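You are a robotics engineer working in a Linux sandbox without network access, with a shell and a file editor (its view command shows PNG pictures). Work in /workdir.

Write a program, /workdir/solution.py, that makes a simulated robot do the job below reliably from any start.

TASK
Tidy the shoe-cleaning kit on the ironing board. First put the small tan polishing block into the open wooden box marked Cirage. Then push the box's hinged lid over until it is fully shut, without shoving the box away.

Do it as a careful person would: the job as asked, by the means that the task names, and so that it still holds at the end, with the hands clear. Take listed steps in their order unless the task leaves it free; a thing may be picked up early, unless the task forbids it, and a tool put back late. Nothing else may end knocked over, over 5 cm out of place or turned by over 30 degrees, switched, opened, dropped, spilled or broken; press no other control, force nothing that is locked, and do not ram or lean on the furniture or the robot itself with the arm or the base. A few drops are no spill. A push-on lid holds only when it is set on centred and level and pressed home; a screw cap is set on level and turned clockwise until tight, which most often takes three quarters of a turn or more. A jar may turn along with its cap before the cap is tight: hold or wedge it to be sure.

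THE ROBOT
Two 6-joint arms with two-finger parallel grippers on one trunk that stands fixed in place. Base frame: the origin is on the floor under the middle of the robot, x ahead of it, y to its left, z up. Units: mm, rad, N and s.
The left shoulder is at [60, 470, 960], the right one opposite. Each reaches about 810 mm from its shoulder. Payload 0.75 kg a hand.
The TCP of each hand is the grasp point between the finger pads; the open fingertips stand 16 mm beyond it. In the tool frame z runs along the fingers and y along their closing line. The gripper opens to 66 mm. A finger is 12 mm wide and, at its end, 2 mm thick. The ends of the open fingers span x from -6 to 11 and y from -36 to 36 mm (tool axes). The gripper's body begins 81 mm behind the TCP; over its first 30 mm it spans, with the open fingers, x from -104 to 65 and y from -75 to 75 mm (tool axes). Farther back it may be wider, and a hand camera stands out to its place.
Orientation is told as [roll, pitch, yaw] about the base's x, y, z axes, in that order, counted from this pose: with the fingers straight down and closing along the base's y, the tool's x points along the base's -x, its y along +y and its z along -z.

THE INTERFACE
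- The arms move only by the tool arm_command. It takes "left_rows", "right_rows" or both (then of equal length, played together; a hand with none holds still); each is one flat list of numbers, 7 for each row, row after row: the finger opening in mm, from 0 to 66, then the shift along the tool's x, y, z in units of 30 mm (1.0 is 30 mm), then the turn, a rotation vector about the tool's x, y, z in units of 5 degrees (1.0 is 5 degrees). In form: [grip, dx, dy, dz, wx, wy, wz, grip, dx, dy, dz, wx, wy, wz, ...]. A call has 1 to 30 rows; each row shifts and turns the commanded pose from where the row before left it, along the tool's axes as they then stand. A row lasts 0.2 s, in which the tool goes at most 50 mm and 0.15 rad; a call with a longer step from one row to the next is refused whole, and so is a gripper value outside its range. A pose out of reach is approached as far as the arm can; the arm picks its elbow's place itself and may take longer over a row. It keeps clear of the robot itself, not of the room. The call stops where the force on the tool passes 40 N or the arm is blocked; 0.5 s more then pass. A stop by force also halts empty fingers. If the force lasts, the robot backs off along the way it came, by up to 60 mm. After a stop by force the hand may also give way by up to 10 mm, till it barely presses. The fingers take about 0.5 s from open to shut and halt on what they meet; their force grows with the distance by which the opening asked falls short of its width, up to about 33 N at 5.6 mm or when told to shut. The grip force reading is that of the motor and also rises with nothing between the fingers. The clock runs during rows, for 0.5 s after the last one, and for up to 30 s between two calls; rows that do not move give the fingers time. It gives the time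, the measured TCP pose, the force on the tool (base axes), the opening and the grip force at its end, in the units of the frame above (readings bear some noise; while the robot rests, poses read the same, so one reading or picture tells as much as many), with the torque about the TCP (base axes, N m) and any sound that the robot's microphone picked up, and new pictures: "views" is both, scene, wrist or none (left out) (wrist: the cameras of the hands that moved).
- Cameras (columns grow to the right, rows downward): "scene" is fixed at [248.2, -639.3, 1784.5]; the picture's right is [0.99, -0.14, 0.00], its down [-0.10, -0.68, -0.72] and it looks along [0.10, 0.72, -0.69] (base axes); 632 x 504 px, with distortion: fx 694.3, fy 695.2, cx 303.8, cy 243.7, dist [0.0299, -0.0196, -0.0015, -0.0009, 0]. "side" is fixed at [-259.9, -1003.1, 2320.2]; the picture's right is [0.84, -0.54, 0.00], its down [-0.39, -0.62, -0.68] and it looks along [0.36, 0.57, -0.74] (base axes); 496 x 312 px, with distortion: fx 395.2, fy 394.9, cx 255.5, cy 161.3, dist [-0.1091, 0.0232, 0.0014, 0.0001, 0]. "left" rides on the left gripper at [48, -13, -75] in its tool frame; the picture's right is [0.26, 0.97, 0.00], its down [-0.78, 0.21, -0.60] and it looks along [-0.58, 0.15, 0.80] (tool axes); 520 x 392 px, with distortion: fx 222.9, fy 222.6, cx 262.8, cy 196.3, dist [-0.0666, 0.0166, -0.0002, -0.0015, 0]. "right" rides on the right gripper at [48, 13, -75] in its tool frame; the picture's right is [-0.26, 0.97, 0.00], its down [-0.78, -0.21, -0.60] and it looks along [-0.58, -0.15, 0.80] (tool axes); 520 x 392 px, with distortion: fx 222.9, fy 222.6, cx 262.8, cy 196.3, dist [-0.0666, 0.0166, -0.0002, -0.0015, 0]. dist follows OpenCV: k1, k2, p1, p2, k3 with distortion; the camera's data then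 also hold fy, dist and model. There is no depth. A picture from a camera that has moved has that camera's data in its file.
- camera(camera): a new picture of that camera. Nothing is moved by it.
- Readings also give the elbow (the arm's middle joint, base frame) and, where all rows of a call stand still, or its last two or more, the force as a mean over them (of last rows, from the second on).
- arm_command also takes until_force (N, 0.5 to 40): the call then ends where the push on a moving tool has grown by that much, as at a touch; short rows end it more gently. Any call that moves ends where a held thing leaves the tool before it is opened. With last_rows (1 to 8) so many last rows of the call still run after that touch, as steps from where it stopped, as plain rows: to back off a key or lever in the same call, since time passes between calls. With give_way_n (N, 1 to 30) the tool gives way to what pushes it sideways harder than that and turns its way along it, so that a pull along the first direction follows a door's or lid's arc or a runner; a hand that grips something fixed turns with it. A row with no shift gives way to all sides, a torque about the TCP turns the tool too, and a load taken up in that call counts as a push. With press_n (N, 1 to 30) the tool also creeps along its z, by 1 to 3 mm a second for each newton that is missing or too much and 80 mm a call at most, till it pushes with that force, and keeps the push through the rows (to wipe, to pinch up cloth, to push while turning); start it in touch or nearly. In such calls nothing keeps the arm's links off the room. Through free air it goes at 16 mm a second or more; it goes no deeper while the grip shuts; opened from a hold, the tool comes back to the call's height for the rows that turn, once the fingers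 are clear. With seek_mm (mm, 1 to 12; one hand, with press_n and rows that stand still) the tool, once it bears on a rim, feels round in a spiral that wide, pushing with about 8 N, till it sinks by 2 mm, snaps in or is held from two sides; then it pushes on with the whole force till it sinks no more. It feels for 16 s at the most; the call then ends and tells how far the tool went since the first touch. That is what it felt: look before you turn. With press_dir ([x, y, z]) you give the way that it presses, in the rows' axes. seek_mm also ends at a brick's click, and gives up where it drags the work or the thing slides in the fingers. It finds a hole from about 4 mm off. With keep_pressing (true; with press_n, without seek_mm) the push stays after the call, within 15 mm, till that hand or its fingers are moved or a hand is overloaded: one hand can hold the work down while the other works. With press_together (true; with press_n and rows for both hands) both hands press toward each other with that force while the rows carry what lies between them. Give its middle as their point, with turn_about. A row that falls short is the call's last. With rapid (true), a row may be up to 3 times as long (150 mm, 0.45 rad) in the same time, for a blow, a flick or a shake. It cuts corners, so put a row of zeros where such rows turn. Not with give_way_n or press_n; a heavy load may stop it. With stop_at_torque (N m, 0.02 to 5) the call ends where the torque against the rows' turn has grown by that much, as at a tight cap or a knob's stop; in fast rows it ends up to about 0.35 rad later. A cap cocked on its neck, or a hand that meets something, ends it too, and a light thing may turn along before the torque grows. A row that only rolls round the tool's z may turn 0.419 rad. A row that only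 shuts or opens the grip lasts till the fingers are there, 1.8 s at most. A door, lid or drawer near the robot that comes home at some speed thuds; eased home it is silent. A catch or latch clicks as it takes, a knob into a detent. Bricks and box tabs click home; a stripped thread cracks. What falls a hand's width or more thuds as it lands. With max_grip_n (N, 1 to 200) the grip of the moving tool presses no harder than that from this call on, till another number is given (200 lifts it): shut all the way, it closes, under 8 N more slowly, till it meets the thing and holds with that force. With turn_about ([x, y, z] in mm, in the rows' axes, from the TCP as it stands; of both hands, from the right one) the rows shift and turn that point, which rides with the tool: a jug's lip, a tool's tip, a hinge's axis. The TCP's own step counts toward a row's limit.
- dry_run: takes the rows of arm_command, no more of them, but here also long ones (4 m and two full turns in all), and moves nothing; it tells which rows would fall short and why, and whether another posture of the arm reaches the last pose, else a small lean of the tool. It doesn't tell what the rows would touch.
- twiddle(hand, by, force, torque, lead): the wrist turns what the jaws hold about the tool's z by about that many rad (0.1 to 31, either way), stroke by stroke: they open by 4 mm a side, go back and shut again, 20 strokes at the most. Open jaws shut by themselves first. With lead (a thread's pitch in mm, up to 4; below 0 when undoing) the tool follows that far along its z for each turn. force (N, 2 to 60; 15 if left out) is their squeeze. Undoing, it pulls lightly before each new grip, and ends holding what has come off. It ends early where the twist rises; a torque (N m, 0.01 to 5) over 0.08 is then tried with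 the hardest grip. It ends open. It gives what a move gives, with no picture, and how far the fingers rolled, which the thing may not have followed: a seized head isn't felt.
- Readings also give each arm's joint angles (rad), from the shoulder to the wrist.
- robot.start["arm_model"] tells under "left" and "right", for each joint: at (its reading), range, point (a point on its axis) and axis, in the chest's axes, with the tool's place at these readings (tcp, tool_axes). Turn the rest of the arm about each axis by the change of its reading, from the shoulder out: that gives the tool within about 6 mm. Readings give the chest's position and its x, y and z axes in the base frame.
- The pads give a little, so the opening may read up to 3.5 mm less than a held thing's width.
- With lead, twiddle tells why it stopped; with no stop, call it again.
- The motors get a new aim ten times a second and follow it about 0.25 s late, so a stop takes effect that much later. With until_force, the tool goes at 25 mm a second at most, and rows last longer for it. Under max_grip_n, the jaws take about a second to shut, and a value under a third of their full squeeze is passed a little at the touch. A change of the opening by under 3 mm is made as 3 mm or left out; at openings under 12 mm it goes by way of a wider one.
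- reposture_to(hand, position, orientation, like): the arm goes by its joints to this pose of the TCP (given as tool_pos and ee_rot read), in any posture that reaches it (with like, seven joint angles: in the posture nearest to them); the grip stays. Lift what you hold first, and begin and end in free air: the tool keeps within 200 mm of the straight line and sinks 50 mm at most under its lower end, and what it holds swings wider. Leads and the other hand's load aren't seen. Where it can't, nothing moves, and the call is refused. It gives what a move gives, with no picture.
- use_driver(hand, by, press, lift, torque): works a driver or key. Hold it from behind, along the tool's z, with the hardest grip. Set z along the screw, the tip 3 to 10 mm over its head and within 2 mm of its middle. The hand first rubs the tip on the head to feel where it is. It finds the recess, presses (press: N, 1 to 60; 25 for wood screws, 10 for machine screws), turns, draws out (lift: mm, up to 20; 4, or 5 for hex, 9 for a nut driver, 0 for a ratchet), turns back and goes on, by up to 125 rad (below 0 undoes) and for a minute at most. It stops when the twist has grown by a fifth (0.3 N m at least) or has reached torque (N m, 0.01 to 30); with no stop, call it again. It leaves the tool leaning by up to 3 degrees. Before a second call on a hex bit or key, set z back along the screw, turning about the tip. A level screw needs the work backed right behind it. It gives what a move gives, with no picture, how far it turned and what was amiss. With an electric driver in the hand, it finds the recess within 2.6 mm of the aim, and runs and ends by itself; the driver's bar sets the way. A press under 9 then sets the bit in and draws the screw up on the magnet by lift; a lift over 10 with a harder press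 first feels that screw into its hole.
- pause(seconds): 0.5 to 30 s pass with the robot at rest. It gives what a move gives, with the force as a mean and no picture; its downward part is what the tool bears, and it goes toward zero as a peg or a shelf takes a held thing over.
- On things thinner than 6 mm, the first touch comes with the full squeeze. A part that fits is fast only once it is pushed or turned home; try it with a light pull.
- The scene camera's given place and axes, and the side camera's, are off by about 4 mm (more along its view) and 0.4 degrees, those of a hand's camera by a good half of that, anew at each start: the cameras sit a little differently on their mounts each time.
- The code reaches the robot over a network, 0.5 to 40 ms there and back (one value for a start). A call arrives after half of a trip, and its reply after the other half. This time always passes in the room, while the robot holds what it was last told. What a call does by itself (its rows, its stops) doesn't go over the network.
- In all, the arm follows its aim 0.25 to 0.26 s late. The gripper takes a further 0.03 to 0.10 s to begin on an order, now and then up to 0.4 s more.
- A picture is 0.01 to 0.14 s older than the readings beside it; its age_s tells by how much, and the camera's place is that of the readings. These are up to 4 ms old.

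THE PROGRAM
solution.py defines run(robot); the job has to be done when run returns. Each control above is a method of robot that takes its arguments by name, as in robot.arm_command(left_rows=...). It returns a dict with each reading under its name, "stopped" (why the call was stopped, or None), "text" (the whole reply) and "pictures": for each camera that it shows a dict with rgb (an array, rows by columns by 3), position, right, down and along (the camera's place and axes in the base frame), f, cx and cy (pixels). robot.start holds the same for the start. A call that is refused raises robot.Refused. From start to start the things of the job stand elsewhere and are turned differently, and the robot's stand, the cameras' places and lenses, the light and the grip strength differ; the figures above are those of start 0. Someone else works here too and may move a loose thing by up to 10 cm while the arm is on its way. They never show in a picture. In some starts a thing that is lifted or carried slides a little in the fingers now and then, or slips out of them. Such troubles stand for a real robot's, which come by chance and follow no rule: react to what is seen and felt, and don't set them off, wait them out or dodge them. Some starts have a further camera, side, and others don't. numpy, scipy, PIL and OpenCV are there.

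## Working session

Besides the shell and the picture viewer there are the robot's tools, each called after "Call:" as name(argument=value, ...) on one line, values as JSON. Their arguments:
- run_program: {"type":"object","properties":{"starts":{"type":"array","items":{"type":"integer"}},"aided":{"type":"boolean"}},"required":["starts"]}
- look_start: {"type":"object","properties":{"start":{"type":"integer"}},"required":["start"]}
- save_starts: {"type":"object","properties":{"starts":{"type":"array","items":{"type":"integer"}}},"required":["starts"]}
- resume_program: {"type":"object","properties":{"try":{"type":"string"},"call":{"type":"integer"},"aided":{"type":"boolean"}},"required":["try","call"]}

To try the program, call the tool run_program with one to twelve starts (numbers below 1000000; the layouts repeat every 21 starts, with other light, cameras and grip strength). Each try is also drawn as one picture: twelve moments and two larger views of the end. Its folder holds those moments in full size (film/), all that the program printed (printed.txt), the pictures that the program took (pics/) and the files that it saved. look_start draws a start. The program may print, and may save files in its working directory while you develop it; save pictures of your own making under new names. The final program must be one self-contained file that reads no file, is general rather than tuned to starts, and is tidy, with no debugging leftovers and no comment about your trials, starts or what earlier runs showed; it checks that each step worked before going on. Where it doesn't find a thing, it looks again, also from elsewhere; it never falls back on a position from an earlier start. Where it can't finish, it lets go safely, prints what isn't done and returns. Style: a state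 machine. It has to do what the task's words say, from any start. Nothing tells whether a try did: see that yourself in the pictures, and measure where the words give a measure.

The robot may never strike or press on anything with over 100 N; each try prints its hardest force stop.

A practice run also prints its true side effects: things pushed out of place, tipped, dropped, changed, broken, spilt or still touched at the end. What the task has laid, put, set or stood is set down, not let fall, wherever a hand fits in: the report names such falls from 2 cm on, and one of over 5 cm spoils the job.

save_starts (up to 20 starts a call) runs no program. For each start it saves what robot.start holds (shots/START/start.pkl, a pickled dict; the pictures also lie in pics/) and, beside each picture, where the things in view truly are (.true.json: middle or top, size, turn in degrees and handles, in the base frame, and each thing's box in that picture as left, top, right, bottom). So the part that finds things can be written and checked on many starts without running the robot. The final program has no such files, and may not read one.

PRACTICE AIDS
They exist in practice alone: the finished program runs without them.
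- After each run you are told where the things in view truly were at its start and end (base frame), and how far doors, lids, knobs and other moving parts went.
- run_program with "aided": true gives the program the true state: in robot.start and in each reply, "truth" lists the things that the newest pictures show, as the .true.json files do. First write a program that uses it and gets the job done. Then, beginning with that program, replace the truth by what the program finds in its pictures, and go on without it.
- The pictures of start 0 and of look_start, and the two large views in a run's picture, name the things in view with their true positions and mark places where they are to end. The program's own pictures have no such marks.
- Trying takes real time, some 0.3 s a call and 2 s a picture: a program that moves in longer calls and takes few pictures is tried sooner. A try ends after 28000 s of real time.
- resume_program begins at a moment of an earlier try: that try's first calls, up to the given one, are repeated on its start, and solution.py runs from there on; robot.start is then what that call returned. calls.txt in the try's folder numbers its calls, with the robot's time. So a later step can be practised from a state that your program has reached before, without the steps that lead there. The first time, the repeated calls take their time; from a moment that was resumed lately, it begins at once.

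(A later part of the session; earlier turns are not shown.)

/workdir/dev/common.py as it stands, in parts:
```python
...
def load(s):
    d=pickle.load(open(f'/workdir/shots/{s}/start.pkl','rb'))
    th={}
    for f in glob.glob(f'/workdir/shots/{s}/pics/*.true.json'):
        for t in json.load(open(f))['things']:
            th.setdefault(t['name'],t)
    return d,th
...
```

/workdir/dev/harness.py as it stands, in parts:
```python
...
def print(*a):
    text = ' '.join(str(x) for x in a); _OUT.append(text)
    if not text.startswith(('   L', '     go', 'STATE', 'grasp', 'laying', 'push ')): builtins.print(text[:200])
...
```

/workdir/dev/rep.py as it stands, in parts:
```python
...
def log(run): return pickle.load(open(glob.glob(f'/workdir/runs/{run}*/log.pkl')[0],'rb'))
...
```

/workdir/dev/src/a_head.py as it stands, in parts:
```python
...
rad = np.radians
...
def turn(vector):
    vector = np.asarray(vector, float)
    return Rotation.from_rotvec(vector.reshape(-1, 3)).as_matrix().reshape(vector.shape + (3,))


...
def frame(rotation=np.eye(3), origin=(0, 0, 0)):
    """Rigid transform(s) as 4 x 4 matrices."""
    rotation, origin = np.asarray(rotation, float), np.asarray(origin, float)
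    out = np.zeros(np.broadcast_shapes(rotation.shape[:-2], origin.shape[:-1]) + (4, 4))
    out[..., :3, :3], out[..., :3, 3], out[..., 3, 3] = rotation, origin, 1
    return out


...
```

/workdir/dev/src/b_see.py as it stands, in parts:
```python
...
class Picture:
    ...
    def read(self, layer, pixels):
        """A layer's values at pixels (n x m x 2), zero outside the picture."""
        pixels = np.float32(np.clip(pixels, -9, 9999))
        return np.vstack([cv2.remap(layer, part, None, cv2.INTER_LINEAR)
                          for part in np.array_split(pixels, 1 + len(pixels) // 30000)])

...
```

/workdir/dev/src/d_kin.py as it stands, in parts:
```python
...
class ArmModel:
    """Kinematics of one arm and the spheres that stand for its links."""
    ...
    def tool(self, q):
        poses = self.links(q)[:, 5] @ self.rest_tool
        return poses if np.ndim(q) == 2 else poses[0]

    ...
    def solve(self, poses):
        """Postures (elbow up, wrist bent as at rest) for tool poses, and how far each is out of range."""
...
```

```bash
cd /workdir/runs; cat 007_start20/dev.txt | cut -c1-200; echo; cat 007_start10/dev.txt | cut -c1-200 | head -60
```

```text
STATE find_things
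   L0 c0 t0 box[153:193/68:74] lid 99 blk[43:45/23:25] eB [-4.5 -5.7 -0.3] tl 100 eK [-0.9 -0.2  0. ] tilt 0/0
STATE choose_hand
grasp left [54, 57]
STATE survey
     go 430 mm, 1 calls, short 5.0
   L1 c4 t28 box[143:165/154:193/68:74] lid 99 blk[31:33/12:12/23:25] eB [-4.6 -5.1 -0.3] tl 100 eK [-1.   0.2  0. ] tilt 0/0 d 5.1 F 8
STATE choose_hand
grasp left [50, 59]
STATE reach_block
     go 195 mm, 1 calls, short 1.3
   L2 c8 t55 box[19:21/153:193/68:74] lid 99 blk[34:37/24:25/23:25] eB [-4.6 -4.9 -0.2] tl 100 eK [-0.7 -0.7  0. ] tilt 0/0 d 1.3 F 16
     go 122 mm, 1 calls, short 3.3
   L3 c12 t57 box[8:13/152:193/68:74] lid 99 blk[38:44/27:28/17:18] eB [-4.7 -5.  -0.1] tl 100 eK [ 0.5 -1.6  0. ] tilt 0/0 d 3.3 F 17
     go 91 mm, 1 calls, short 2.9
   L4 c16 t61 box[55:62/140:182/57:61] lid 99 blk[69:77/0:0/25:27] eB [-4.2 -4.8 -0.2] tl 100 eK [-1.5 -0.7  0. ] tilt 0/0 d 1.4 F 18
reach_block: the block has been moved
STATE take_stock
   L5 c19 t61 box[57:63/140:182/58:62] lid 99 blk[69:77/0:0/25:27] eB [-4.1 -4.7 -0.2] tl 100 eK [-1.2 -0.4  0. ] tilt 0/0 d 0.8 F 18
STATE choose_hand
grasp left [20, 238]
STATE reach_block
     go 92 mm, 1 calls, short 2.7
   L6 c23 t77 box[5:6/142:193/67:74] lid 99 blk[42:45/24:25/22:23] eB [-4.8 -4.6 -0.1] tl 100 eK [-0.7 -1.8  0. ] tilt 0/0 d 1.7 F 21
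     go 99 mm, 1 calls, short 1.6
   L7 c27 t80 box[0:0/153:193/70:74] lid 99 blk[26:29/40:42/22:24] eB [-4.8 -4.9  0. ] tl 100 eK [ 0.3 -2.5  0. ] tilt 0/0 d 1.2 F 26
     go 110 mm, 1 calls, short 2.0
   L8 c31 t82 box[9:10/152:193/68:74] lid 99 blk[60:69/35:36/2:2] eB [-4.7 -5.  -0.1] tl 100 eK [ 1.4 -2.   0. ] tilt 0/0 d 1.5 F 11
     go 77 mm, 2 calls, short 2.7
   L9 c36 t86 box[31:33/128:179/56:59] lid 99 blk[71:83/24:25/5:5] eB [-4.7 -4.7 -0.2] tl 100 eK [ 1.4 -1.4  0. ] tilt 0/0 d 2.5 F 24
STATE take_block
     go 54 mm, 2 calls, short 1.0
   L10 c41 t92 box[12:17/130:179/63:68] lid 99 blk[59:82/13:14/2:3] eB [-4.9 -4.5 -0.1] tl 100 eK [ 1.2 -1.6  0. ] tilt 0/0 d 1.4 F 15
     go 34 mm, 1 calls, short 2.3
   L11 c46 t97 box[19:20/140:182/59:65] lid 99 blk[54:71] eB [-5.  -4.6 -0.1] tl 100 eK [ 1.2 -0.9 -1.1] tilt 3/1 held [5.6 1.9 9.7] w 48.8 d 0.3 F 18
STATE carry_block
laying 15.03574432601049 [-35.7   1.7  -0.    0.    0.6   2.2  10.    1.4   0.    0.2]
     go 91 mm, 1 calls, short 0.9
   L12 c50 t102 box[12:12/148:189/68:73] lid 99 blk[54:73] eB [-5.  -4.7 -0.2] tl 100 eK [ 1.9 -1.5 -2.7] tilt 20/17 held [ 6.2  2.9 11.1] w 48.8 d 0.6 F 14
     go 93 mm, 2 calls, short 1.7
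   L13 c55 t106 box[6:7/151:193/57:65] lid 99 blk[57:73] eB [-4.9 -4.7 -0.2] tl 100 eK [ 2.1 -0.6 -3.3] tilt 36/33 held [ 5.7  1.6 11.3] w 48.8 d 0.2 F 21
     go 98 mm, 1 calls, short 8.0
   L14 c59 t109 box[8:8/152:193/51:59] lid 99 blk[54:72] eB [-4.7 -4.5 -0.2] tl 100 eK [ 1.9  1.5 -2.7] tilt 45/44 held [ 4.9  1.4 10. ] w 48.8 d 1.9 F 8
     go 95 mm, 1 calls, short 7.7
   L15 c63 t112 box[28:29/137:175/42:44] lid 100 blk[55:72] eB [-4.7 -4.3 -0.1] tl 100 eK [2.4 2.7 3.4] tilt 36/53 held [ 4.6  1.7 10.7] w 48.8 d 7.8 F 6
     go 97 mm, 1 calls, short 5.6
   L16 c67 t114 box[27:30/104:141/42:45] lid 100 blk[49:64] eB [-4.9 -4.7  0. ] tl 100 eK [4.  2.7 3.2] tilt 36/59 held [ 4.8  1.1 10.2] w 48.8 d 2.0 F 13
     go 97 mm, 2 calls, short 6.1
   L17 c72 t119 box[13:15/69:77/51:57] lid 100 blk[47:63] eB [-5.2 -4.8 -0. ] tl 100 eK [2.7 1.2 2. ] tilt 39/57 held [ 5.2  0.8 10.4] w 48.8 d 2.1 F 9
     go 89 mm, 1 calls, short 3.8
   L18 c76 t122 box[23:42/45:48/52:58] lid 100 blk[41:51] eB [-5.3 -3.7 -0.4] tl 100 eK [ 0.3 -0.2  6.3] tilt 45/48 held [ 5.6  1.1 10.6] w 48.8 d 3.5 F 31
     go 88 mm, 3 calls, short 1.7
   L19 c82 t128 box[22:31/72:79/51:57] lid 99 blk[22:35] eB [-5.4 -3.6 -0.3] tl 100 eK [-0.5  2.6  4.7] tilt 34/35 held [9.8 1.4 8.5] w 48.8 d 4.1 F 24
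     go 11 mm, 1 calls, short 1.5
   L20 c86 t129 box[23:29/74:82/52:57] lid 99 blk[18:29] eB [-5.5 -3.4 -0.3] tl 100 eK [-0.   4.8  4.5] tilt 33/35 held [11.4  1.6  6.8] w 48.8 d 2.0 F 10
     go 19 mm, 2 calls, short 1.9
   L21 c91 t133 box[28:30/67:75/52:57] lid 99 blk[20:29] eB [-5.8 -4.1 -0.2] tl 100 eK [-0.1  4.5  3.9] tilt 34/35 held [11.9  1.6  6.9] w 48.8 d 1.5 F 35
STATE lower_block
     go 42 mm, 3 calls, short 3.0
   L22 c97 t137 box[21:27/77:84/48:53] lid 99 blk[10:15] eB [-6.1 -3.6 -0.2] tl 100 eK [-0.6  3.6  1.2] tilt 32/34 held [9.9 1.3 7.4] w 48.8 d 2.6 F 4
     go 41 mm, 3 calls, short 10.0
   L23 c103 t144 box[17:18/88:96/49:54] lid 99 blk[0:0] eB [-5.8 -3.6 -0.2] tl 100 eK [-0.8  2.3  1.4] tilt 29/30 held [9.9 1.3 7.4] w 48.8 d 0.9 F 31
     go 30 mm, 3 calls, short 2.9
   L24 c109 t149 box[4:4/98:105/49:53] lid 100 blk[0:0] eB [-6.  -3.8 -0.4] tl 101 eK [-0.3  2.2  0.3] tilt 28/27 held [9.9 1.3 7.4] w 48.8 d 0.3 F 15
     go 7 mm, 3 calls, short 2.2
   L25 c115 t153 box[4:4/99:104/48:54] lid 104 blk[0:0] eB [-6.  -3.7 -0.3] tl 105 eK [-0.9  2.5  0.1] tilt 26/26 held [9.9 1.3 7.4] w 48.8 d 0.2 F 14
STATE release_block
     go 65 mm, 1 calls, short 26.0
release_block: the arm falls short of its aim
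STATE take_stock
   L26 c120 t158 box[20:21/88:93/49:54] lid 104 eB [-5.4 -3.3 -0.6] tl 105 d 1.0 F 27
STATE reach_lid
push 4.092631378352147 [18.5 92.4 -0.3 -0.2 -0.9  0.   0.4]
     go 87 mm, 3 calls, short 4.7
   L27 c126 t166 box[45:56/68:72/49:54] lid 103 eB [-6.2 -3.9 -0.4] tl 105 d 2.5 F 19
     go 84 mm, 2 calls, short 3.8
   L28 c131 t170 box[36:38/76:89/51:56] lid 103 eB [-5.2 -4.2 -0.6] tl 105 d 1.0 F 37
     go 89 mm, 2 calls, short 3.2
   L29 c136 t173 box[56:87/119:144/46:49] lid 103 eB [-6.  -4.4 -1.1] tl 105 d 3.6 F 26
     go 85 mm, 1 calls, short 6.9
   L30 c140 t176 box[62:69/141:180/52:55] lid 104 eB [-4.9 -4.1 -0.7] tl 105 d 2.2 F 32
     go 88 mm, 1 calls, short 2.7
   L31 c144 t178 box[66:71/157:195/64:70] lid 104 eB [-5.  -3.6 -0.5] tl 105 d 4.3 F 12
     go 93 mm, 1 calls, short 4.0
   L32 c148 t180 box[126:133/157:195/63:67] lid 104 eB [-4.7 -3.9 -0.2] tl 105 d 3.4 F 8
     go 87 mm, 1 calls, short 1.9
   L33 c152 t182 box[80:84/149:188/57:60] lid 104 eB [-4.8 -4.2 -0.1] tl 105 d 2.1 F 5
STATE push_lid
   !! call 153 heard thud stopped None
     go 159 mm, 2 calls, short 0.7
   L34 c157 t188 box[80:86/122:131/52:55] lid -1 eB [-5.5 -3.9 -0. ] tl -0 d 3.1 F 8
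STATE check_lid
     go 106 mm, 1 calls, short 2.1
   L35 c161 t191 box[136:146/140:149/64:67] lid -1 eB [-5.7 -3.9 -0.2] tl -0 d 1.0 F 8
STATE withdraw
Done.
cpu 93 s, sim 191 s, looks 36

STATE find_things
   L0 c0 t0 box[137:166/67:84] lid 100 blk[41:43/18:19] eB [ 3.5  5.1 -0. ] tl 100 eK [ 3.3 -1.5  0. ] tilt 0/0
STATE choose_hand
grasp left [13]
STATE survey
     go 378 mm, 1 calls, short 2.6
   L1 c4 t10 box[147:245/134:167/66:82] lid 100 blk[38:41/41:43/19:19] eB [3.2 4.5 0.2] tl 100 eK [ 1.3 -1.7  0. ] tilt 0/0 d 15.6 F 26
STATE choose_hand
grasp left [13]
STATE reach_block
     go 138 mm, 1 calls, short 2.0
   L2 c8 t20 box[32:43/135:169/66:82] lid 100 blk[66:71/39:41/18:19] eB [2.4 5.1 0.2] tl 100 eK [ 1.8 -1.7  0. ] tilt 0/0 d 2.3 F 31
     go 80 mm, 1 calls, short 2.1
   L3 c12 t22 box[26:27/115:148/67:84] lid 100 blk[69:76/30:31/16:17] eB [2.4 5.4 0.1] tl 100 eK [ 2.8 -1.4  0. ] tilt 0/0 d 1.9 F 5
STATE take_block
     go 56 mm, 3 calls, short 4.3
   L4 c18 t27 box[12:14/132:165/66:83] lid 100 blk[62:73/10:11/8:9] eB [2.4 5.8 0.2] tl 100 eK [ 3.3 -1.7  0. ] tilt 0/0 d 1.2 F 31
     go 5 mm, 3 calls, short 3.2
   L5 c24 t31 box[12:13/127:160/66:82] lid 100 blk[63:72/11:12/8:8] eB [2.3 5.8 0.2] tl 100 eK [ 3.  -1.8  0. ] tilt 0/0 d 0.8 F 20
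     go 34 mm, 1 calls, short 5.2
   L6 c29 t35 box[30:32/112:145/65:81] lid 100 blk[54:62] eB [2.2 5.7 0.3] tl 100 eK [ 1.8 -2.1 -0.2] tilt 2/0 held [ 0.7 -1.3  7.7] w 49.3 d 0.6 F 28
STATE carry_block
laying 7.9889864816456075 [-1.8 -2.3  0.1  0.3  0.   1.   4.   0.5  0.7  0.3]
   !! call 30 heard None stopped stopped in row 4 (left hand): the force on the tool passed its limit at 40 N (the readings are from after the stop); the commanded pose is now the measured one
     go 99 mm, 1 calls, short 82.4
carry_block: the arm stopped: stopped in row 4 (left hand): the force on the tool passed its limit at 40 N (the readings are from after the stop); the commanded pose is now the measured one
STATE take_stock
   L7 c33 t40 box[39:41/116:149/65:82] lid 100 blk[54:61] eB [2.3 5.5 0.3] tl 100 eK [ 1.4 -1.3 -0.7] tilt 4/3 held [ 0.8 -1.1  8.4] w 49.3 d 0.6 F 26
STATE carry_block
laying 7.924971546090008 [-0.8 -1.7  0.1  0.3  0.   1.   3.2 -1.   0.7  0.3]
     go 117 mm, 2 calls, short 2.3
   L8 c38 t48 box[26:27/117:150/67:83] lid 100 blk[41:63] eB [2.1 5.9 0.1] tl 100 eK [-0.6 -1.6  0.6] tilt 23/24 held [ 2.1 -1.3  7.1] w 49.3 d 1.0 F 9
     go 98 mm, 1 calls, short 1.7
   L9 c42 t50 box[20:22/105:137/56:72] lid 100 blk[34:49] eB [1.9 5.7 0.2] tl 100 eK [-2.1  2.2  2.2] tilt 36/41 held [ 3.5 -0.7  6.3] w 49.3 d 1.5 F 35
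     go 95 mm, 1 calls, short 4.1
   L10 c46 t53 box[34:48/112:143/51:66] lid 100 blk[38:47] eB [1.5 6.4 0.5] tl 100 eK [ 0.8  0.4 -0.9] tilt 43/53 held [-0.3 -0.1  8.4] w 49.3 d 3.0 F 8
     go 92 mm, 2 calls, short 2.9
   L11 c51 t58 box[56:60/110:121/53:68] lid 101 blk[0:1] eB [1.8 6.8 0.1] tl 100 eK [ 0.3 -0.3 -4.1] tilt 35/60 held [-0.3 -0.1  8.4] w 49.3 d 3.1 F 20
STATE lower_block
     go 46 mm, 3 calls, short 1.0
   L12 c57 t63 box[58:61/99:110/48:59] lid 100 blk[0:1] eB [2.  6.7 0.3] tl 100 eK [ 0.2 -0.9 -4.2] tilt 44/51 held [-0.3 -0.1  8.4] w 49.3 d 1.0 F 20
     go 43 mm, 2 calls, short 1.4
   L13 c62 t66 box[59:67/99:124/49:63] lid 100 blk[0:0] eB [2.2 6.7 0.2] tl 100 eK [ 0.3 -1.3 -2.4] tilt 36/40 held [-0.3 -0.1  8.4] w 49.3 d 0.9 F 9
     go 43 mm, 3 calls, short 7.7
   L14 c68 t71 box[14:15/103:120/46:60] lid 100 blk[0:0] eB [2.2 6.8 0.2] tl 100 eK [ 0.4 -1.3 -4.1] tilt 25/29 held [-0.3 -0.1  8.4] w 49.3 d 0.9 F 16
     go 37 mm, 3 calls, short 1.6
   L15 c74 t76 box[0:0/104:110/48:59] lid 100 blk[0:0] eB [2.3 6.7 0.2] tl 100 eK [ 0.3 -2.1 -3.2] tilt 14/18 held [-0.3 -0.1  8.4] w 49.3 d 0.0 F 30
STATE release_block
     go 93 mm, 2 calls, short 0.9
   L16 c80 t82 box[54:79/97:123/57:73] lid 100 eB [ 2.8  7.  -0.1] tl 100 d 0.8 F 33
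     go 88 mm, 1 calls, short 1.4
   L17 c84 t85 box[85:115/115:142/56:72] lid 101 eB [2.2 6.6 0.2] tl 100 d 1.6 F 8
STATE reach_lid
push 25.764105087546483 [-70.   89.7   2.5  -0.9  -1.1  -0.2  -0.6]
reach_lid: there is no clear way
STATE take_stock
   L18 c88 t88 box[87:119/115:143/56:72] lid 101 eB [2.2 6.3 0.2] tl 100 d 0.5 F 15
STATE reach_lid
push 26.45545140000009 [-70.9  92.3   2.5  -0.9  -1.   -0.2  -0.4]
reach_lid: there is no clear way
```

```bash
cd /workdir/runs; ls 007_start20 007_start20/film; cat 007_start20/printed.txt; cat 007_start10/printed.txt; cat ../dev/truth.py; cat ../dev/t_plan.py; cat ../dev/fake.py; cat ../dev/build.py
```

```text
007_start20:
calls.txt
dev.txt
film
film.png
log.pkl
pics
printed.txt
solution.py

007_start20/film:
00_0s.png
01_55s.png
02_77s.png
03_83s.png
04_97s.png
05_107s.png
06_119s.png
07_133s.png
08_154s.png
09_170s.png
10_180s.png
11_191s.png
reach_block: the block has been moved
release_block: the arm falls short of its aim
   !! call 153 heard thud stopped None
Done.
cpu 93 s, sim 191 s, looks 36
   !! call 30 heard None stopped stopped in row 4 (left hand): the force on the tool passed its limit at 40 N (the readings are from after the stop); the commanded pose is now the measured one
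carry_block: the arm stopped: stopped in row 4 (left hand): the force on the tool passed its limit at 40 N (the readings are from after the stop); the commanded pose is now the measured one
reach_lid: there is no clear way
reach_lid: there is no clear way
reach_lid: there is no clear way
reach_lid: there is no clear way
reach_lid: there is no clear way
reach_lid: there is no clear way
reach_lid: there is no clear way
reach_lid: there is no clear way
Not done.
cpu 99 s, sim 88 s, looks 26
def T(d,n):
    for t in d.get('truth',[]):
        if t['name']==n: return t
def true_room(things):
    ys={'corks drawer':150,'string drawer':-30,'pegs drawer':-210,'lids drawer':-390,'radish drawer':-570,'nuts drawer':150,'soap drawer':-30,'moulds drawer':-210,'bay drawer':-390}
    for t in things:
        if t['name'] in ys:
            a=-np.array(t['axis']); yaw=np.round(np.arctan2(a[1],a[0])/(np.pi/4))*np.pi/4
            o=np.array(t['handles'][0])-turn([0,0,yaw])@[498-447,ys[t['name']]-96,0]
            return np.array([o[0],o[1],yaw])
def true_place(t): return np.array([t['centre'][0],t['centre'][1],rad(t['yaw'])])
FILES='abcdef'
exec(open('lib.py').read())
np.set_printoptions(precision=2,suppress=True,linewidth=200)
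rng=np.random.default_rng(0)
def mins(space,q):
    g=space.gaps(space.centres(np.atleast_2d(q))).min(axis=(1,2))*[m for _,m in space.obstacles]
    return 'furn %.0f box %.1f'%(g[:5].min(),g[8:].min())
def scene_of(s):
    st,th=load(s); scene=Scene(); scene.room=true_room(list(th.values())); scene.box=true_place(th['shoe polish box']); scene.block=lying_block(true_place(th['felt polishing block']),np.eye(3))
    return st,scene
if __name__=='__main__':
  for s in eval(sys.argv[1]):
    st,scene=scene_of(s)
    t=time.time(); res=[]
    for side in ('left','right'):
        m=ArmModel(st,side); m.side=side
        if np.linalg.norm(scene.box[:2]-m.shoulder[:2])<780: res.append((m,choose_grasp(m,scene,rng)))
    m,g=min(res,key=lambda r:r[1].cost); t1=time.time()
    qg=m.solve((scene.block@inverse(g.held))[None])[0][0]
    tg=np.vstack([apply(scene.block,grid((-35,35),(-20,20),[17])),apply(standing(scene.box),grid((-90,90),(-60,60),[101]))])
    sp=Space(m,scene.obstacles(wary=6),66); qv,cv=choose_view(sp,tg,box_parts(scene.box,scene.lid),qg,[],rng); t2=time.time()
    r=sp.route(m.rest,qv,rng); t3=time.time()
    scene.held=g.held; scene.block=None
    L=choose_laying(m,scene,rng); t4=time.time()
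    P=choose_push(m,scene,L.high,rng); t5=time.time()
    pu=Pushing(m,scene); so=pu.poses(P.sample[None])[1][:,0]
    r2=Space(m,scene.obstacles(wary=2),0).route(L.high,P.path[0],rng)
    print(s,m.side,[round(r[1].cost) for r in res],'view %.0f'%cv,mins(sp,qv),'route',r is not None and (mins(sp,resampled(r,80)),int(travel(r).sum())),'lay %.0f'%L.cost,'push %.0f'%P.cost,P.sample,'so %.0f'%so.max(),mins(pu.space,P.path),r2 is not None and int(travel(r2).sum()),'t',np.diff([t,t1,t2,t3,t4,t5]).round(1),flush=True)
# dry test of the control flow: a fake robot that follows its commands exactly and returns the start pictures
import sys; sys.path.insert(0,'/workdir'); from common import load
exec(open('/workdir/solution.py').read())
st,th=load(int(sys.argv[1]))
class R:
    start=st
    class Refused(Exception): pass
    def __init__(s): s.m={k:ArmModel(st,k) for k in('left','right')}; s.p={k:m.tool(m.rest) for k,m in s.m.items()}; s.n=0
    def camera(s,camera):
        s.n+=1
        if s.n>4: raise SystemExit
        return {'pictures':{camera:st['pictures'][camera]}}
    def arm_command(s,**kw):
        (k,rows),=kw.items(); k=k[:-5]; rows=np.array(rows).reshape(-1,7)
        assert np.linalg.norm(rows[:,1:4],axis=1).max()*30<50 and np.linalg.norm(rows[:,4:],axis=1).max()*rad(5)<.15
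        for r in rows: s.p[k]=s.p[k]@frame(turn(r[4:]*rad(5)),r[1:4]*30)
        q=s.m[k].solve(s.p[k][None])[0][0]; d=dict(st); d['pictures']={}; d[k+'_joint angles']=np.insert(q,2,0); d['stopped']=None; print(len(rows),'rows'); return d
run(R())
import glob,sys
def source(files=None):
    return ''.join(open(f).read() for f in sorted(glob.glob('/workdir/dev/src/*.py')) if files is None or f.split('/')[-1][0] in files)
if __name__=='__main__':
    s=source()
    if 'dev' in sys.argv: s+=open('/workdir/dev/harness.py').read()
    compile(s,'solution.py','exec')
    open('/workdir/solution.py','w').write(s)
```

View /workdir/runs/007_start20/film.png

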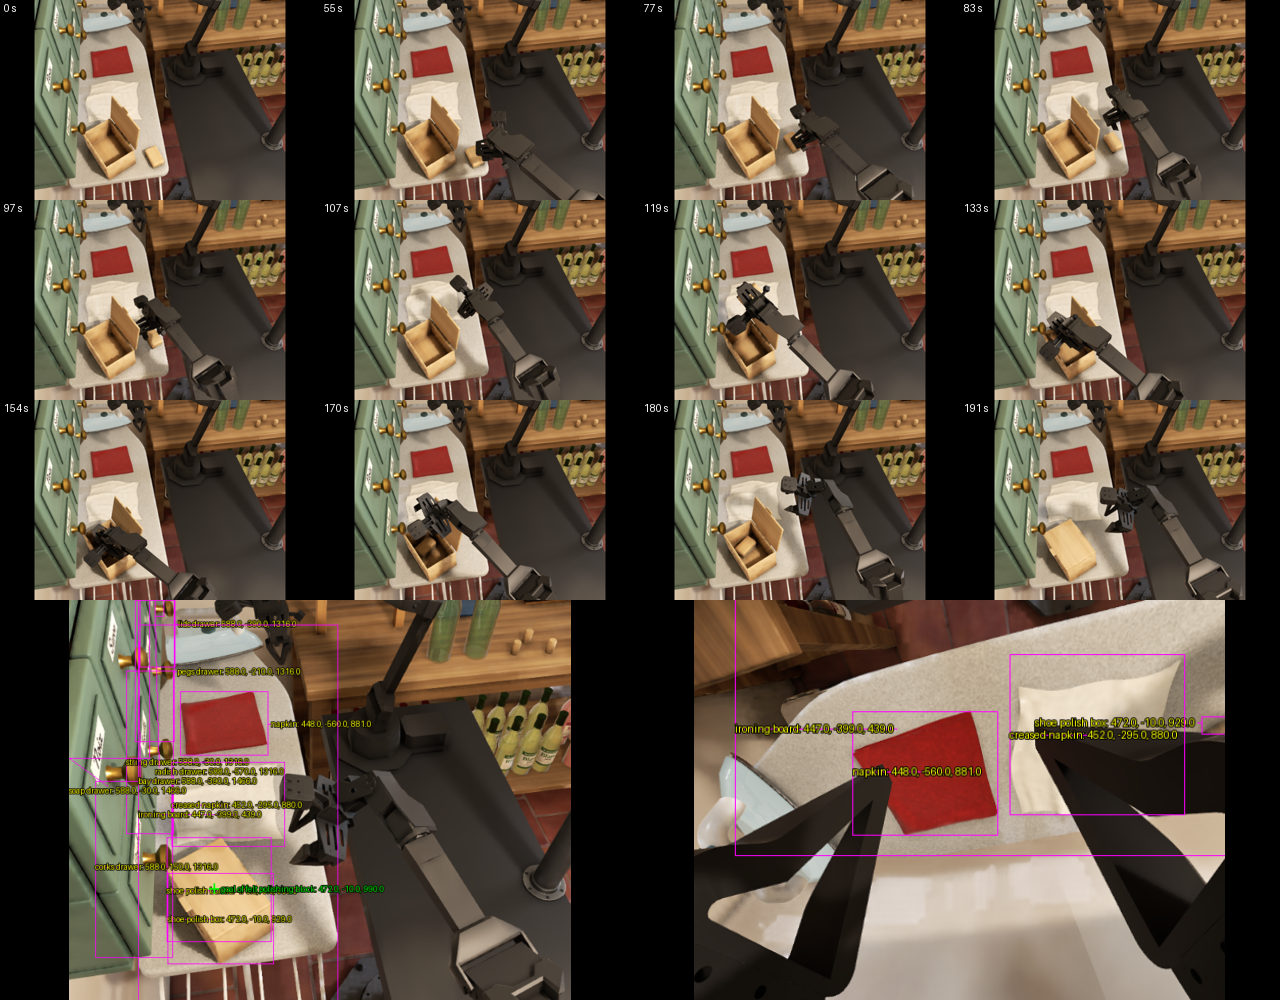

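```bash
cd /workdir/dev; cat > t_mv.py <<'EOF'
exec(open('/workdir/dev/rep.py').read().split("if __name__")[0])
G=log(sys.argv[1]); lo,hi=int(sys.argv[2]),int(sys.argv[3])
st=G['start']
np.set_printoptions(precision=1,suppress=True,linewidth=200)
prev=None
for i,(kw,d) in enumerate(G['moves']):
    (k,rows),=kw.items(); side=k[:-5]; rows=np.array(rows).reshape(-1,7)
    q=np.array(d[side+'_joint angles'])[[0,1,3,4,5,6]]
    if lo<=d['t']<=hi:
        print(f"t{d['t']:.1f} rows{len(rows)} F{np.array(d[side+'_force'])} T{np.array(d[side+'_torque'])} pos{np.array(d[side+'_tool_pos'])} q{np.degrees(q)} g{d[side+'_grip_width']}", d['stopped'] and 'STOP')
EOF
python t_mv.py 007_start20 128 170; python t_mv.py 007_start10 20 55
```

```text
t129.2 rows3 F[ 7.3 -6.5  2.3] T[-0.2 -0.3  0.1] pos[ 481.3  -18.5 1031.8] q[45.9 41.8 37.9 11.5 68.6 92.1] g48.8 None
t131.2 rows4 F[ 13.8 -12.2   8.5] T[ 0.2  0.4 -0.1] pos[ 486.8  -19.6 1026.4] q[47.2 41.8 38.8  6.1 66.4 93.2] g48.8 None
t132.7 rows5 F[ 23.3 -24.8   7.6] T[ 0.2  0.2 -0.1] pos[ 487.1  -20.4 1032. ] q[47.4 41.8 38.   5.3 66.6 92.9] g48.8 None
t135.1 rows5 F[-21.2  24.1  -7.5] T[ 0.1  0.2 -0. ] pos[ 494.5  -31.2 1001.4] q[48.2 45.3 37.4  3.2 63.7 93.4] g48.8 None
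t136.2 rows3 F[-19.4  22.2  -8.9] T[-0.3 -0.2  0. ] pos[494.5 -32.2 996.2] q[48.4 45.8 37.1  2.8 63.7 93.2] g48.8 None
t137.1 rows2 F[-2.8  2.   2.2] T[ 0.1 -0.   0.1] pos[493.  -33.3 994.1] q[48.3 46.3 36.6  3.8 64.3 92.7] g48.8 None
t140.7 rows7 F[-19.6  21.7  -5.1] T[-0.2 -0.1  0. ] pos[495.1 -34.5 949.9] q[48.6 49.7 37.5  2.3 63.1 92.6] g48.8 None
t142.6 rows7 F[ 17.5 -19.8   3.3] T[0.3 0.1 0.1] pos[494.3 -39.1 956.6] q[48.8 49.7 36.5  2.7 62.9 92.3] g48.8 None
t143.7 rows3 F[ 20.5 -22.9   0.9] T[-0.4 -0.2 -0. ] pos[492.  -36.7 946.3] q[48.8 49.7 38.1  2.6 62.6 92.8] g48.8 None
t146.4 rows8 F[-8.5 10.4  4.9] T[0.5 0.4 0. ] pos[494.3 -37.2 934.2] q[49.1 50.6 38.6  1.2 61.4 93.2] g48.8 None
t147.8 rows4 F[-1.6  1.5 11.6] T[1.3 0.9 0. ] pos[494.4 -37.6 932.4] q[49.2 51.2 37.8  0.9 62.  93. ] g48.8 None
t149.1 rows4 F[-7.3  9.4  9.1] T[ 0.   0.  -0.1] pos[493.1 -37.9 918.4] q[49.2 52.  38.7  1.4 61.1 93.3] g48.8 None
t151.0 rows4 F[-14.9  14.4   2.2] T[-0.4 -0.3  0. ] pos[491.6 -35.9 918.5] q[49.2 52.5 37.3  1.4 63.1 93.6] g48.8 None
t152.3 rows4 F[ 22.2 -28.8  10.9] T[0.  0.5 0. ] pos[491.4 -34.8 918.5] q[49.2 52.4 37.5  1.2 63.4 93.7] g48.8 None
t153.4 rows3 F[  6.3 -11.3   5.2] T[0.1 0.3 0.2] pos[491.5 -34.9 918.6] q[49.2 52.3 37.7  1.1 63.2 93.7] g48.8 None
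t155.9 rows4 F[-10.2  12.6  -3.5] T[-0.3 -0.2 -0. ] pos[491.5 -34.9 918.9] q[49.2 52.3 37.6  1.  63.3 93.7] g62.0 None
t158.1 rows8 F[ 17.  -20.7  -0.4] T[-0.2 -0.3  0.1] pos[494.2 -24.2 956.1] q[47.9 48.7 37.7  2.9 65.6 92.6] g62.0 None
t163.2 rows12 F[ 7.2 -6.1 -3.1] T[-0.2 -0.1 -0. ] pos[ 500.9  -37.  1030. ] q[48.6 45.1 33.9  1.6 63.  93.2] g62.0 None
t164.7 rows5 F[ 23.  -26.8   4.4] T[-0.2 -0.2  0.1] pos[ 498.6  -33.4 1017.8] q[48.6 45.  35.6  1.5 63.4 93. ] g62.0 None
t166.3 rows5 F[ 12.3 -14.1   0.8] T[0.2 0.  0. ] pos[ 498.3  -34.8 1027.3] q[48.6 44.8 34.5  1.7 63.7 92.9] g62.0 None
t168.4 rows5 F[ 2.5 -1.7 -7.3] T[-0.4 -0.1 -0.1] pos[ 475.9  -40.3 1087.2] q[ 53.6  40.2  33.6 -10.1  65.   94.2] g62.0 None
t169.8 rows4 F[ 20.7 -27.9  11.6] T[0.2 0.3 0. ] pos[ 475.8  -40.1 1091.7] q[ 53.8  39.9  33.4 -10.8  65.1  93.9] g62.0 None
t20.3 rows8 F[-14.8  25.8  -6.9] T[0.4 0.1 0.1] pos[377.2  -5.8 993. ] q[ 61.7  39.8  44.5 -15.6  86.   27.3] g66.0 None
t22.2 rows4 F[-2.6  1.5  4.3] T[0.4 0.2 0.1] pos[426.4  -5.3 950.7] q[53.1 44.1 44.  -2.3 77.8 14.4] g66.0 None
t24.6 rows7 F[-13.9  18.3  -0.8] T[ 0.1 -0.1  0. ] pos[434.5 -12.7 896.8] q[52.9 48.7 45.6 -2.1 72.1 13.5] g66.0 None
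t26.2 rows5 F[-2.1  4.6 -5.3] T[-0.4 -0.2 -0. ] pos[435.3 -13.9 897.1] q[52.9 48.8 45.4 -2.2 71.9 13.5] g66.0 None
t27.1 rows2 F[ 19.1 -24.5  -1.1] T[-0.4 -0.1  0. ] pos[434.5 -13.4 896.8] q[53.1 48.8 45.5 -2.6 72.1 13.8] g66.0 None
t28.6 rows2 F[ 21.6 -29.2   1.1] T[0.4 0.3 0.1] pos[434.  -13.4 896.8] q[53.1 48.3 46.4 -2.6 71.3 13.8] g66.0 None
t29.8 rows3 F[-6.   7.4 -9. ] T[-0.3 -0.2 -0. ] pos[435.3 -13.6 904.1] q[53.  48.2 45.2 -2.7 72.4 13.9] g66.0 None
t31.1 rows4 F[ 11.7 -16.1   0. ] T[-0.1 -0.2 -0. ] pos[435.1 -13.3 898.1] q[53.  48.3 46.3 -2.7 71.2 14.5] g66.0 None
t33.6 rows4 F[ 15.5 -21.1   1.9] T[ 0.2  0.2 -0. ] pos[435.4 -13.  898.1] q[53.  48.2 46.5 -2.9 71.1 14.5] g49.3 None
t35.4 rows6 F[-16.4  21.6  -7.7] T[-0.2 -0.3  0. ] pos[434.7 -13.6 932.7] q[53.  48.  40.2 -2.5 77.6 13.9] g49.3 None
t40.1 rows8 F[-16.1  19.2  -5.7] T[-0.2 -0.3 -0.1] pos[435.6 -11.6 940.4] q[53.5 46.9 40.9 -4.7 77.4  7.3] g49.3 STOP
t46.0 rows9 F[ 21.  -29.4   5.6] T[0.1 0.3 0.1] pos[446.6  13.5 989.7] q[ 55.1  41.2  43.5 -16.5  79.2 -32.5] g49.3 None
t47.5 rows5 F[ 0.8  0.5 -8.7] T[-0.2 -0.1 -0.1] pos[ 447.6   12.7 1003.2] q[ 55.1  40.6  42.3 -16.7  79.7 -33.1] g49.3 None
t50.2 rows6 F[ 20.  -27.7   7. ] T[-0.3 -0.1 -0.1] pos[ 479.4   56.3 1043.9] q[ 54.   36.9  44.4 -29.2  81.  -59.1] g49.3 None
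t52.6 rows6 F[-1.2  2.3 -7.7] T[-0.4 -0.1 -0.3] pos[ 507.7  114.4 1058.5] q[ 51.1  34.4  48.9 -39.3  83.3 -83.2] g49.3 None
```

```bash
cd /workdir/dev; cat > t_lag2.py <<'EOF'
exec(open('/workdir/dev/rep.py').read().split("if __name__")[0])
def series(run):
    G=log(run); st=G['start']; out=[]
    M={s:ArmModel(st,s) for s in('left','right')}; P={s:m.tool(m.rest) for s,m in M.items()}; R={s:m.rest for s,m in M.items()}
    for kw,d in G['moves']:
        (k,rows),=kw.items(); s=k[:-5]; m=M[s]; rows=np.array(rows).reshape(-1,7); ps=[P[s]]
        for r in rows: ps.append(ps[-1]@frame(turn(r[4:]*rad(5)),r[1:4]*30))
        qs=m.solve(np.array(ps))[0]; P[s]=ps[-1]
        q=np.array(d[s+'_joint angles'])[m.joints]
        out.append(dict(t=d['t'],qs=qs,q=q,q0=R[s],stop=d['stopped'],m=m,w=d[s+'_grip_width'],F=np.array(d[s+'_force']),side=s)); R[s]=q
        if d['stopped']: P[s]=m.tool(q)
    return out
if __name__=='__main__':
    np.set_printoptions(precision=0,suppress=True,linewidth=200,formatter={'float':lambda x:'%5.0f'%x})
    for o in series(sys.argv[1]):
        print('t%5.1f n%2d'%(o['t'],len(o['qs'])-1),'dcmd',(o['qs'][-1]-o['qs'][0])*1000,'lag',(o['qs'][-1]-o['q'])*1000,'dq',(o['q']-o['q0'])*1000)
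EOF
python t_lag2.py 007_start20
```

```text
t 28.5 n20 dcmd [  793    95   211    79  -896 -1227] lag [   -3     6     3    17    -6   -14] dq [  797    90   208    62  -889 -1213]
t 55.0 n 8 dcmd [  223   324  -211   190   411   485] lag [   -2     2    -9    17     1    -4] dq [  222   328  -199   190   403   474]
t 57.2 n 6 dcmd [   81   246  -178   -33   -78   488] lag [    1    -2    -9    13    -5    -3] dq [   78   250  -178   -30   -72   487]
t 60.7 n 6 dcmd [  -52    78   -43  -203  -117    63] lag [   -4     3   -12     8    -3    -3] dq [  -47    73   -40  -197  -119    63]
t 76.8 n 6 dcmd [   87    10   -42   196   108   105] lag [    1    -3    -9    15     2    -4] dq [   82    16   -45   189   103   107]
t 80.3 n 4 dcmd [   91   126  -289   144   134    19] lag [    0    -7     2    20    -6    -5] dq [   92   129  -299   139   142    19]
t 82.5 n 5 dcmd [  -43   265  -416  -217   164    -1] lag [   -3   -14    10     9   -13     2] dq [  -40   272  -424  -207   171    -7]
t 84.7 n 6 dcmd [  -54    24    18  -163     5    19] lag [   -5   -15    14     9   -11    -1] dq [  -52    26    14  -163     3    21]
t 86.1 n 4 dcmd [   -2   -12   -24    -0     2    -6] lag [   -4   -27     6    10    -6    -4] dq [   -2     0   -16    -1    -3    -2]
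t 90.4 n10 dcmd [   -0    -1   194     9  -167    11] lag [   -2   -16    14    16   -12    -0] dq [   -2   -13   185     3  -162     7]
t 91.5 n 3 dcmd [    4     2   -20     1     9     0] lag [    2   -14    -3    11    -5    -2] dq [    0     0    -3     5     3     2]
t 95.0 n 4 dcmd [    0     0     0     0     0     0] lag [    2   -14     8    12   -10    -2] dq [    0     0   -11    -1     5     0]
t 96.9 n 7 dcmd [   -1     5  -109    -5   106     1] lag [   -3    -9    -2     9    -0     1] dq [    4     0   -99    -2    96    -2]
t102.5 n 6 dcmd [   34    12   -54   163  -216   -80] lag [    0   -11     2    15    -9    -5] dq [   30    15   -59   157  -207   -75]
t105.3 n 6 dcmd [  -24   -74   -18   179  -136   335] lag [   -4   -51    -2    18    -8     5] dq [  -20   -35   -14   176  -137   326]
t106.5 n 3 dcmd [   -0   -12    -4     3     3     2] lag [   -4   -48    -3    18    -1     1] dq [    0   -14    -2     2    -3     6]
t109.0 n 6 dcmd [  -35   -67   -22    92   -75   431] lag [   -8   -61     8    24   -17    -4] dq [  -31   -54   -33    87   -59   436]
t111.5 n 6 dcmd [  -58   -47   -12    63   -76   395] lag [   -7   -59    12    21   -18    -3] dq [  -59   -49   -16    66   -75   394]
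t113.8 n 6 dcmd [  -82   -37    -6    -6   -63   350] lag [   -7   -56    16    15   -16    -4] dq [  -82   -40    -9     0   -65   350]
t117.3 n 6 dcmd [  -88    13    37  -125   -32   156] lag [   -6   -36    27    12   -21    -3] dq [  -89    -7    26  -122   -28   155]
t118.8 n 5 dcmd [    2   -23   -12    -3    -4     1] lag [   -5   -58    13    15   -18    -4] dq [    0    -1     2    -7    -7     2]
t121.7 n 9 dcmd [  -53    76    44  -114    67    -4] lag [   -5   -13    13    11   -13    -3] dq [  -53    31    44  -110    63    -6]
t125.1 n 6 dcmd [  -20    46    55   -29   117    -6] lag [   -4    -9    16    11    -4    -6] dq [  -21    42    52   -29   108    -3]
t126.2 n 3 dcmd [    2     4     3   -10     9    -1] lag [   -2    -8     7    14    -6    -7] dq [    0     3    12   -13    11     0]
t127.5 n 4 dcmd [    2     1   -23    13    -5    -1] lag [    1   -13     5    13   -15    -2] dq [    0     6   -21    13     5    -7]
t129.2 n 3 dcmd [  -10   -20    16   -10    13    75] lag [   -4   -32    21    10   -12     2] dq [   -5     0     0    -7    10    71]
t131.2 n 4 dcmd [   29     7    11  -103   -42    18] lag [    2   -25    16     2   -16     0] dq [   23     0    16   -95   -38    20]
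t132.7 n 5 dcmd [    2   -22   -21    -8    11    -5] lag [    1   -47     9     8    -8     1] dq [    3     0   -14   -13     3    -6]
t135.1 n 5 dcmd [   15    98   -16   -38   -54     7] lag [    2   -10     4     7   -13    -0] dq [   14    61   -10   -37   -50     9]
t136.2 n 3 dcmd [    2    12    -5    -1     8   -12] lag [   -1    -6     3    13    -4    -9] dq [    4     8    -5    -7     0    -3]
t137.1 n 2 dcmd [   -5     4    -0    11     5    -2] lag [   -3   -10    12     7    -9    -2] dq [   -2     9    -9    17    10    -9]
t140.7 n 7 dcmd [   11    54    25   -26   -31    -4] lag [    2   -15    22     8   -19    -4] dq [    5    59    15   -26   -21    -2]
t142.6 n 7 dcmd [    3   -29   -18    10    -2    -2] lag [    2   -44    20    11   -18    -2] dq [    4     0   -17     7    -3    -5]
t143.7 n 3 dcmd [   -1    -5    27    -3     3     8] lag [    0   -50    19    10   -10    -3] dq [    0     0    28    -2    -5     9]
t146.4 n 8 dcmd [    6    67     6   -28   -18    10] lag [    1     1    16     6    -8    -0] dq [    5    16     9   -24   -21     7]
t147.8 n 4 dcmd [    0    24   -15    -1    13     1] lag [   -0    14    15    11    -5     5] dq [    2    11   -14    -5    10    -4]
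t149.1 n 4 dcmd [   -3    12    22     9   -14     5] lag [   -4    12    22    12    -3     5] dq [    0    14    15     8   -16     5]
t151.0 n 4 dcmd [   -4     1   -27   -10    41     1] lag [   -8     6    19     3     4    -0] dq [    0     8   -24     0    35     6]
t152.3 n 4 dcmd [   -2   -31    25    -5    -6   -12] lag [  -11   -24    42     1    -8   -13] dq [    0    -1     3    -3     6     1]
t153.4 n 3 dcmd [   -2    -6    -6    -2   -12    -6] lag [  -13   -28    31     1   -16   -19] dq [    0    -2     4    -2    -4     0]
t155.9 n 4 dcmd [    0     0     0     0     0     0] lag [  -13   -28    33     3   -18   -19] dq [    0     0    -2    -2     2     0]
t158.1 n 8 dcmd [  -15   -97    -4    43    41    -4] lag [   -5   -62    28    12   -17    -4] dq [  -23   -63     2    34    40   -19]
t163.2 n12 dcmd [   16   -60   -68   -27   -45    15] lag [   -1   -59    26     8   -17    -1] dq [   12   -63   -66   -23   -45    11]
t164.7 n 5 dcmd [   -1    -0    27     2    16    -9] lag [   -2   -57    24    12    -8    -6] dq [    0    -2    29    -2     7    -4]
t166.3 n 5 dcmd [   -1     0   -31     6     1     2] lag [   -4   -54    12    14   -12    -1] dq [    0    -3   -19     4     5    -2]
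t168.4 n 5 dcmd [   90   -86   -15  -217    22    24] lag [   -1   -60    14     4   -12    -1] dq [   87   -80   -16  -206    22    23]
t169.8 n 4 dcmd [    1    -0     4    -6     0    -9] lag [   -4   -54    20    10   -14    -4] dq [    4    -6    -3   -12     2    -5]
t171.8 n 5 dcmd [   91   -66   -24  -110   -29   -63] lag [   -2   -56    12     3   -17    -2] dq [   89   -64   -16  -103   -26   -65]
t173.2 n 4 dcmd [    1     0    -6    -7    13     9] lag [   -0   -49     6     3     2     7] dq [    0    -7     0    -6    -5     0]
t176.0 n 4 dcmd [  109   -48    22   -47   -33   -76] lag [   -3   -57    26     3   -16     4] dq [  112   -40     2   -47   -16   -73]
t177.9 n 5 dcmd [  107    43    77   -30    33   -70] lag [   -4   -13    12     4    -8     2] dq [  108    -2    91   -31    25   -68]
t179.8 n 5 dcmd [   72    42   113  -181    75  -130] lag [    0    -6     7     0     2    -4] dq [   68    35   118  -178    66  -124]
t181.9 n 6 dcmd [    7    39    73  -326    91  -178] lag [   -6    -7    12     4    -5     1] dq [   14    40    67  -330    98  -182]
t186.5 n19 dcmd [ -148  -188   210    59  -148   -51] lag [    0   -48     9    -1     0     6] dq [ -154  -148   214    64  -154   -57]
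t188.1 n 5 dcmd [    2   -16   -18    -5     6    -4] lag [    0   -48    -4    -2    -3     4] dq [    2   -16    -5    -3     9    -2]
t190.6 n 5 dcmd [   91   -82   -33   220   254   165] lag [   -3   -44    -9    11    -5     3] dq [   94   -86   -28   206   255   166]
```

```bash
cd /workdir/dev; cat > t_lag3.py <<'EOF'
exec(open('/workdir/dev/t_lag2.py').read().split("if __name__")[0])
np.set_printoptions(precision=0,suppress=True,linewidth=200,formatter={'float':lambda x:'%4.0f'%x})
runs=['006_start2']+['007_start%s/../007_start%s'%(s,s) for s in (0,3,9,10,13,14,19,20)]
import os
def log(run): return pickle.load(open(f'/workdir/runs/{run}/log.pkl','rb'))
J=int(sys.argv[1])
for r in runs:
    try: S=series(r)
    except Exception as e: print(r,e); continue
    up=[];dn=[]
    for o in S:
        qs=o['qs'][:,J]; d=np.diff(qs); dq=(o['q']-o['q0'])[J]
        if o['stop'] or len(d)<3: continue
        last=d[-3:-1]
        m=o['m']; reach=np.linalg.norm(m.tool(o['q'])[:2,3]-m.shoulder[:2])
        lag=(qs[-1]-o['q'][J])*1000
        if (last>0.002).all() and dq>0.008: up.append((reach,lag,last[-1]*1000))
        if (last<-0.002).all() and dq<-0.008: dn.append((reach,lag,last[-1]*1000))
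    print(r[-8:],S[0]['side'])
    for n,a in (('+',up),('-',dn)):
        print('  ',n,' '.join('%d:%d(%d)'%(x/10,y,abs(z)) for x,y,z in sorted(a)))
EOF
python t_lag3.py 1; python t_lag3.py 2
```

```text
Traceback (most recent call last):
  File "/workdir/dev/t_lag3.py", line 1, in <module>
    exec(open('/workdir/dev/t_lag2.py').read().split("if __name__")[0])
    ~~~~^^^^^^^^^^^^^^^^^^^^^^^^^^^^^^^^^^^^^^^^^^^^^^^^^^^^^^^^^^^^^^^
  File "<string>", line 1
    exec(open('/workdir/dev/rep.py').read().split("
                                                  ^
SyntaxError: unterminated string literal (detected at line 1)
Traceback (most recent call last):
  File "/workdir/dev/t_lag3.py", line 1, in <module>
    exec(open('/workdir/dev/t_lag2.py').read().split("if __name__")[0])
    ~~~~^^^^^^^^^^^^^^^^^^^^^^^^^^^^^^^^^^^^^^^^^^^^^^^^^^^^^^^^^^^^^^^
  File "<string>", line 1
    exec(open('/workdir/dev/rep.py').read().split("
                                                  ^
SyntaxError: unterminated string literal (detected at line 1)
```

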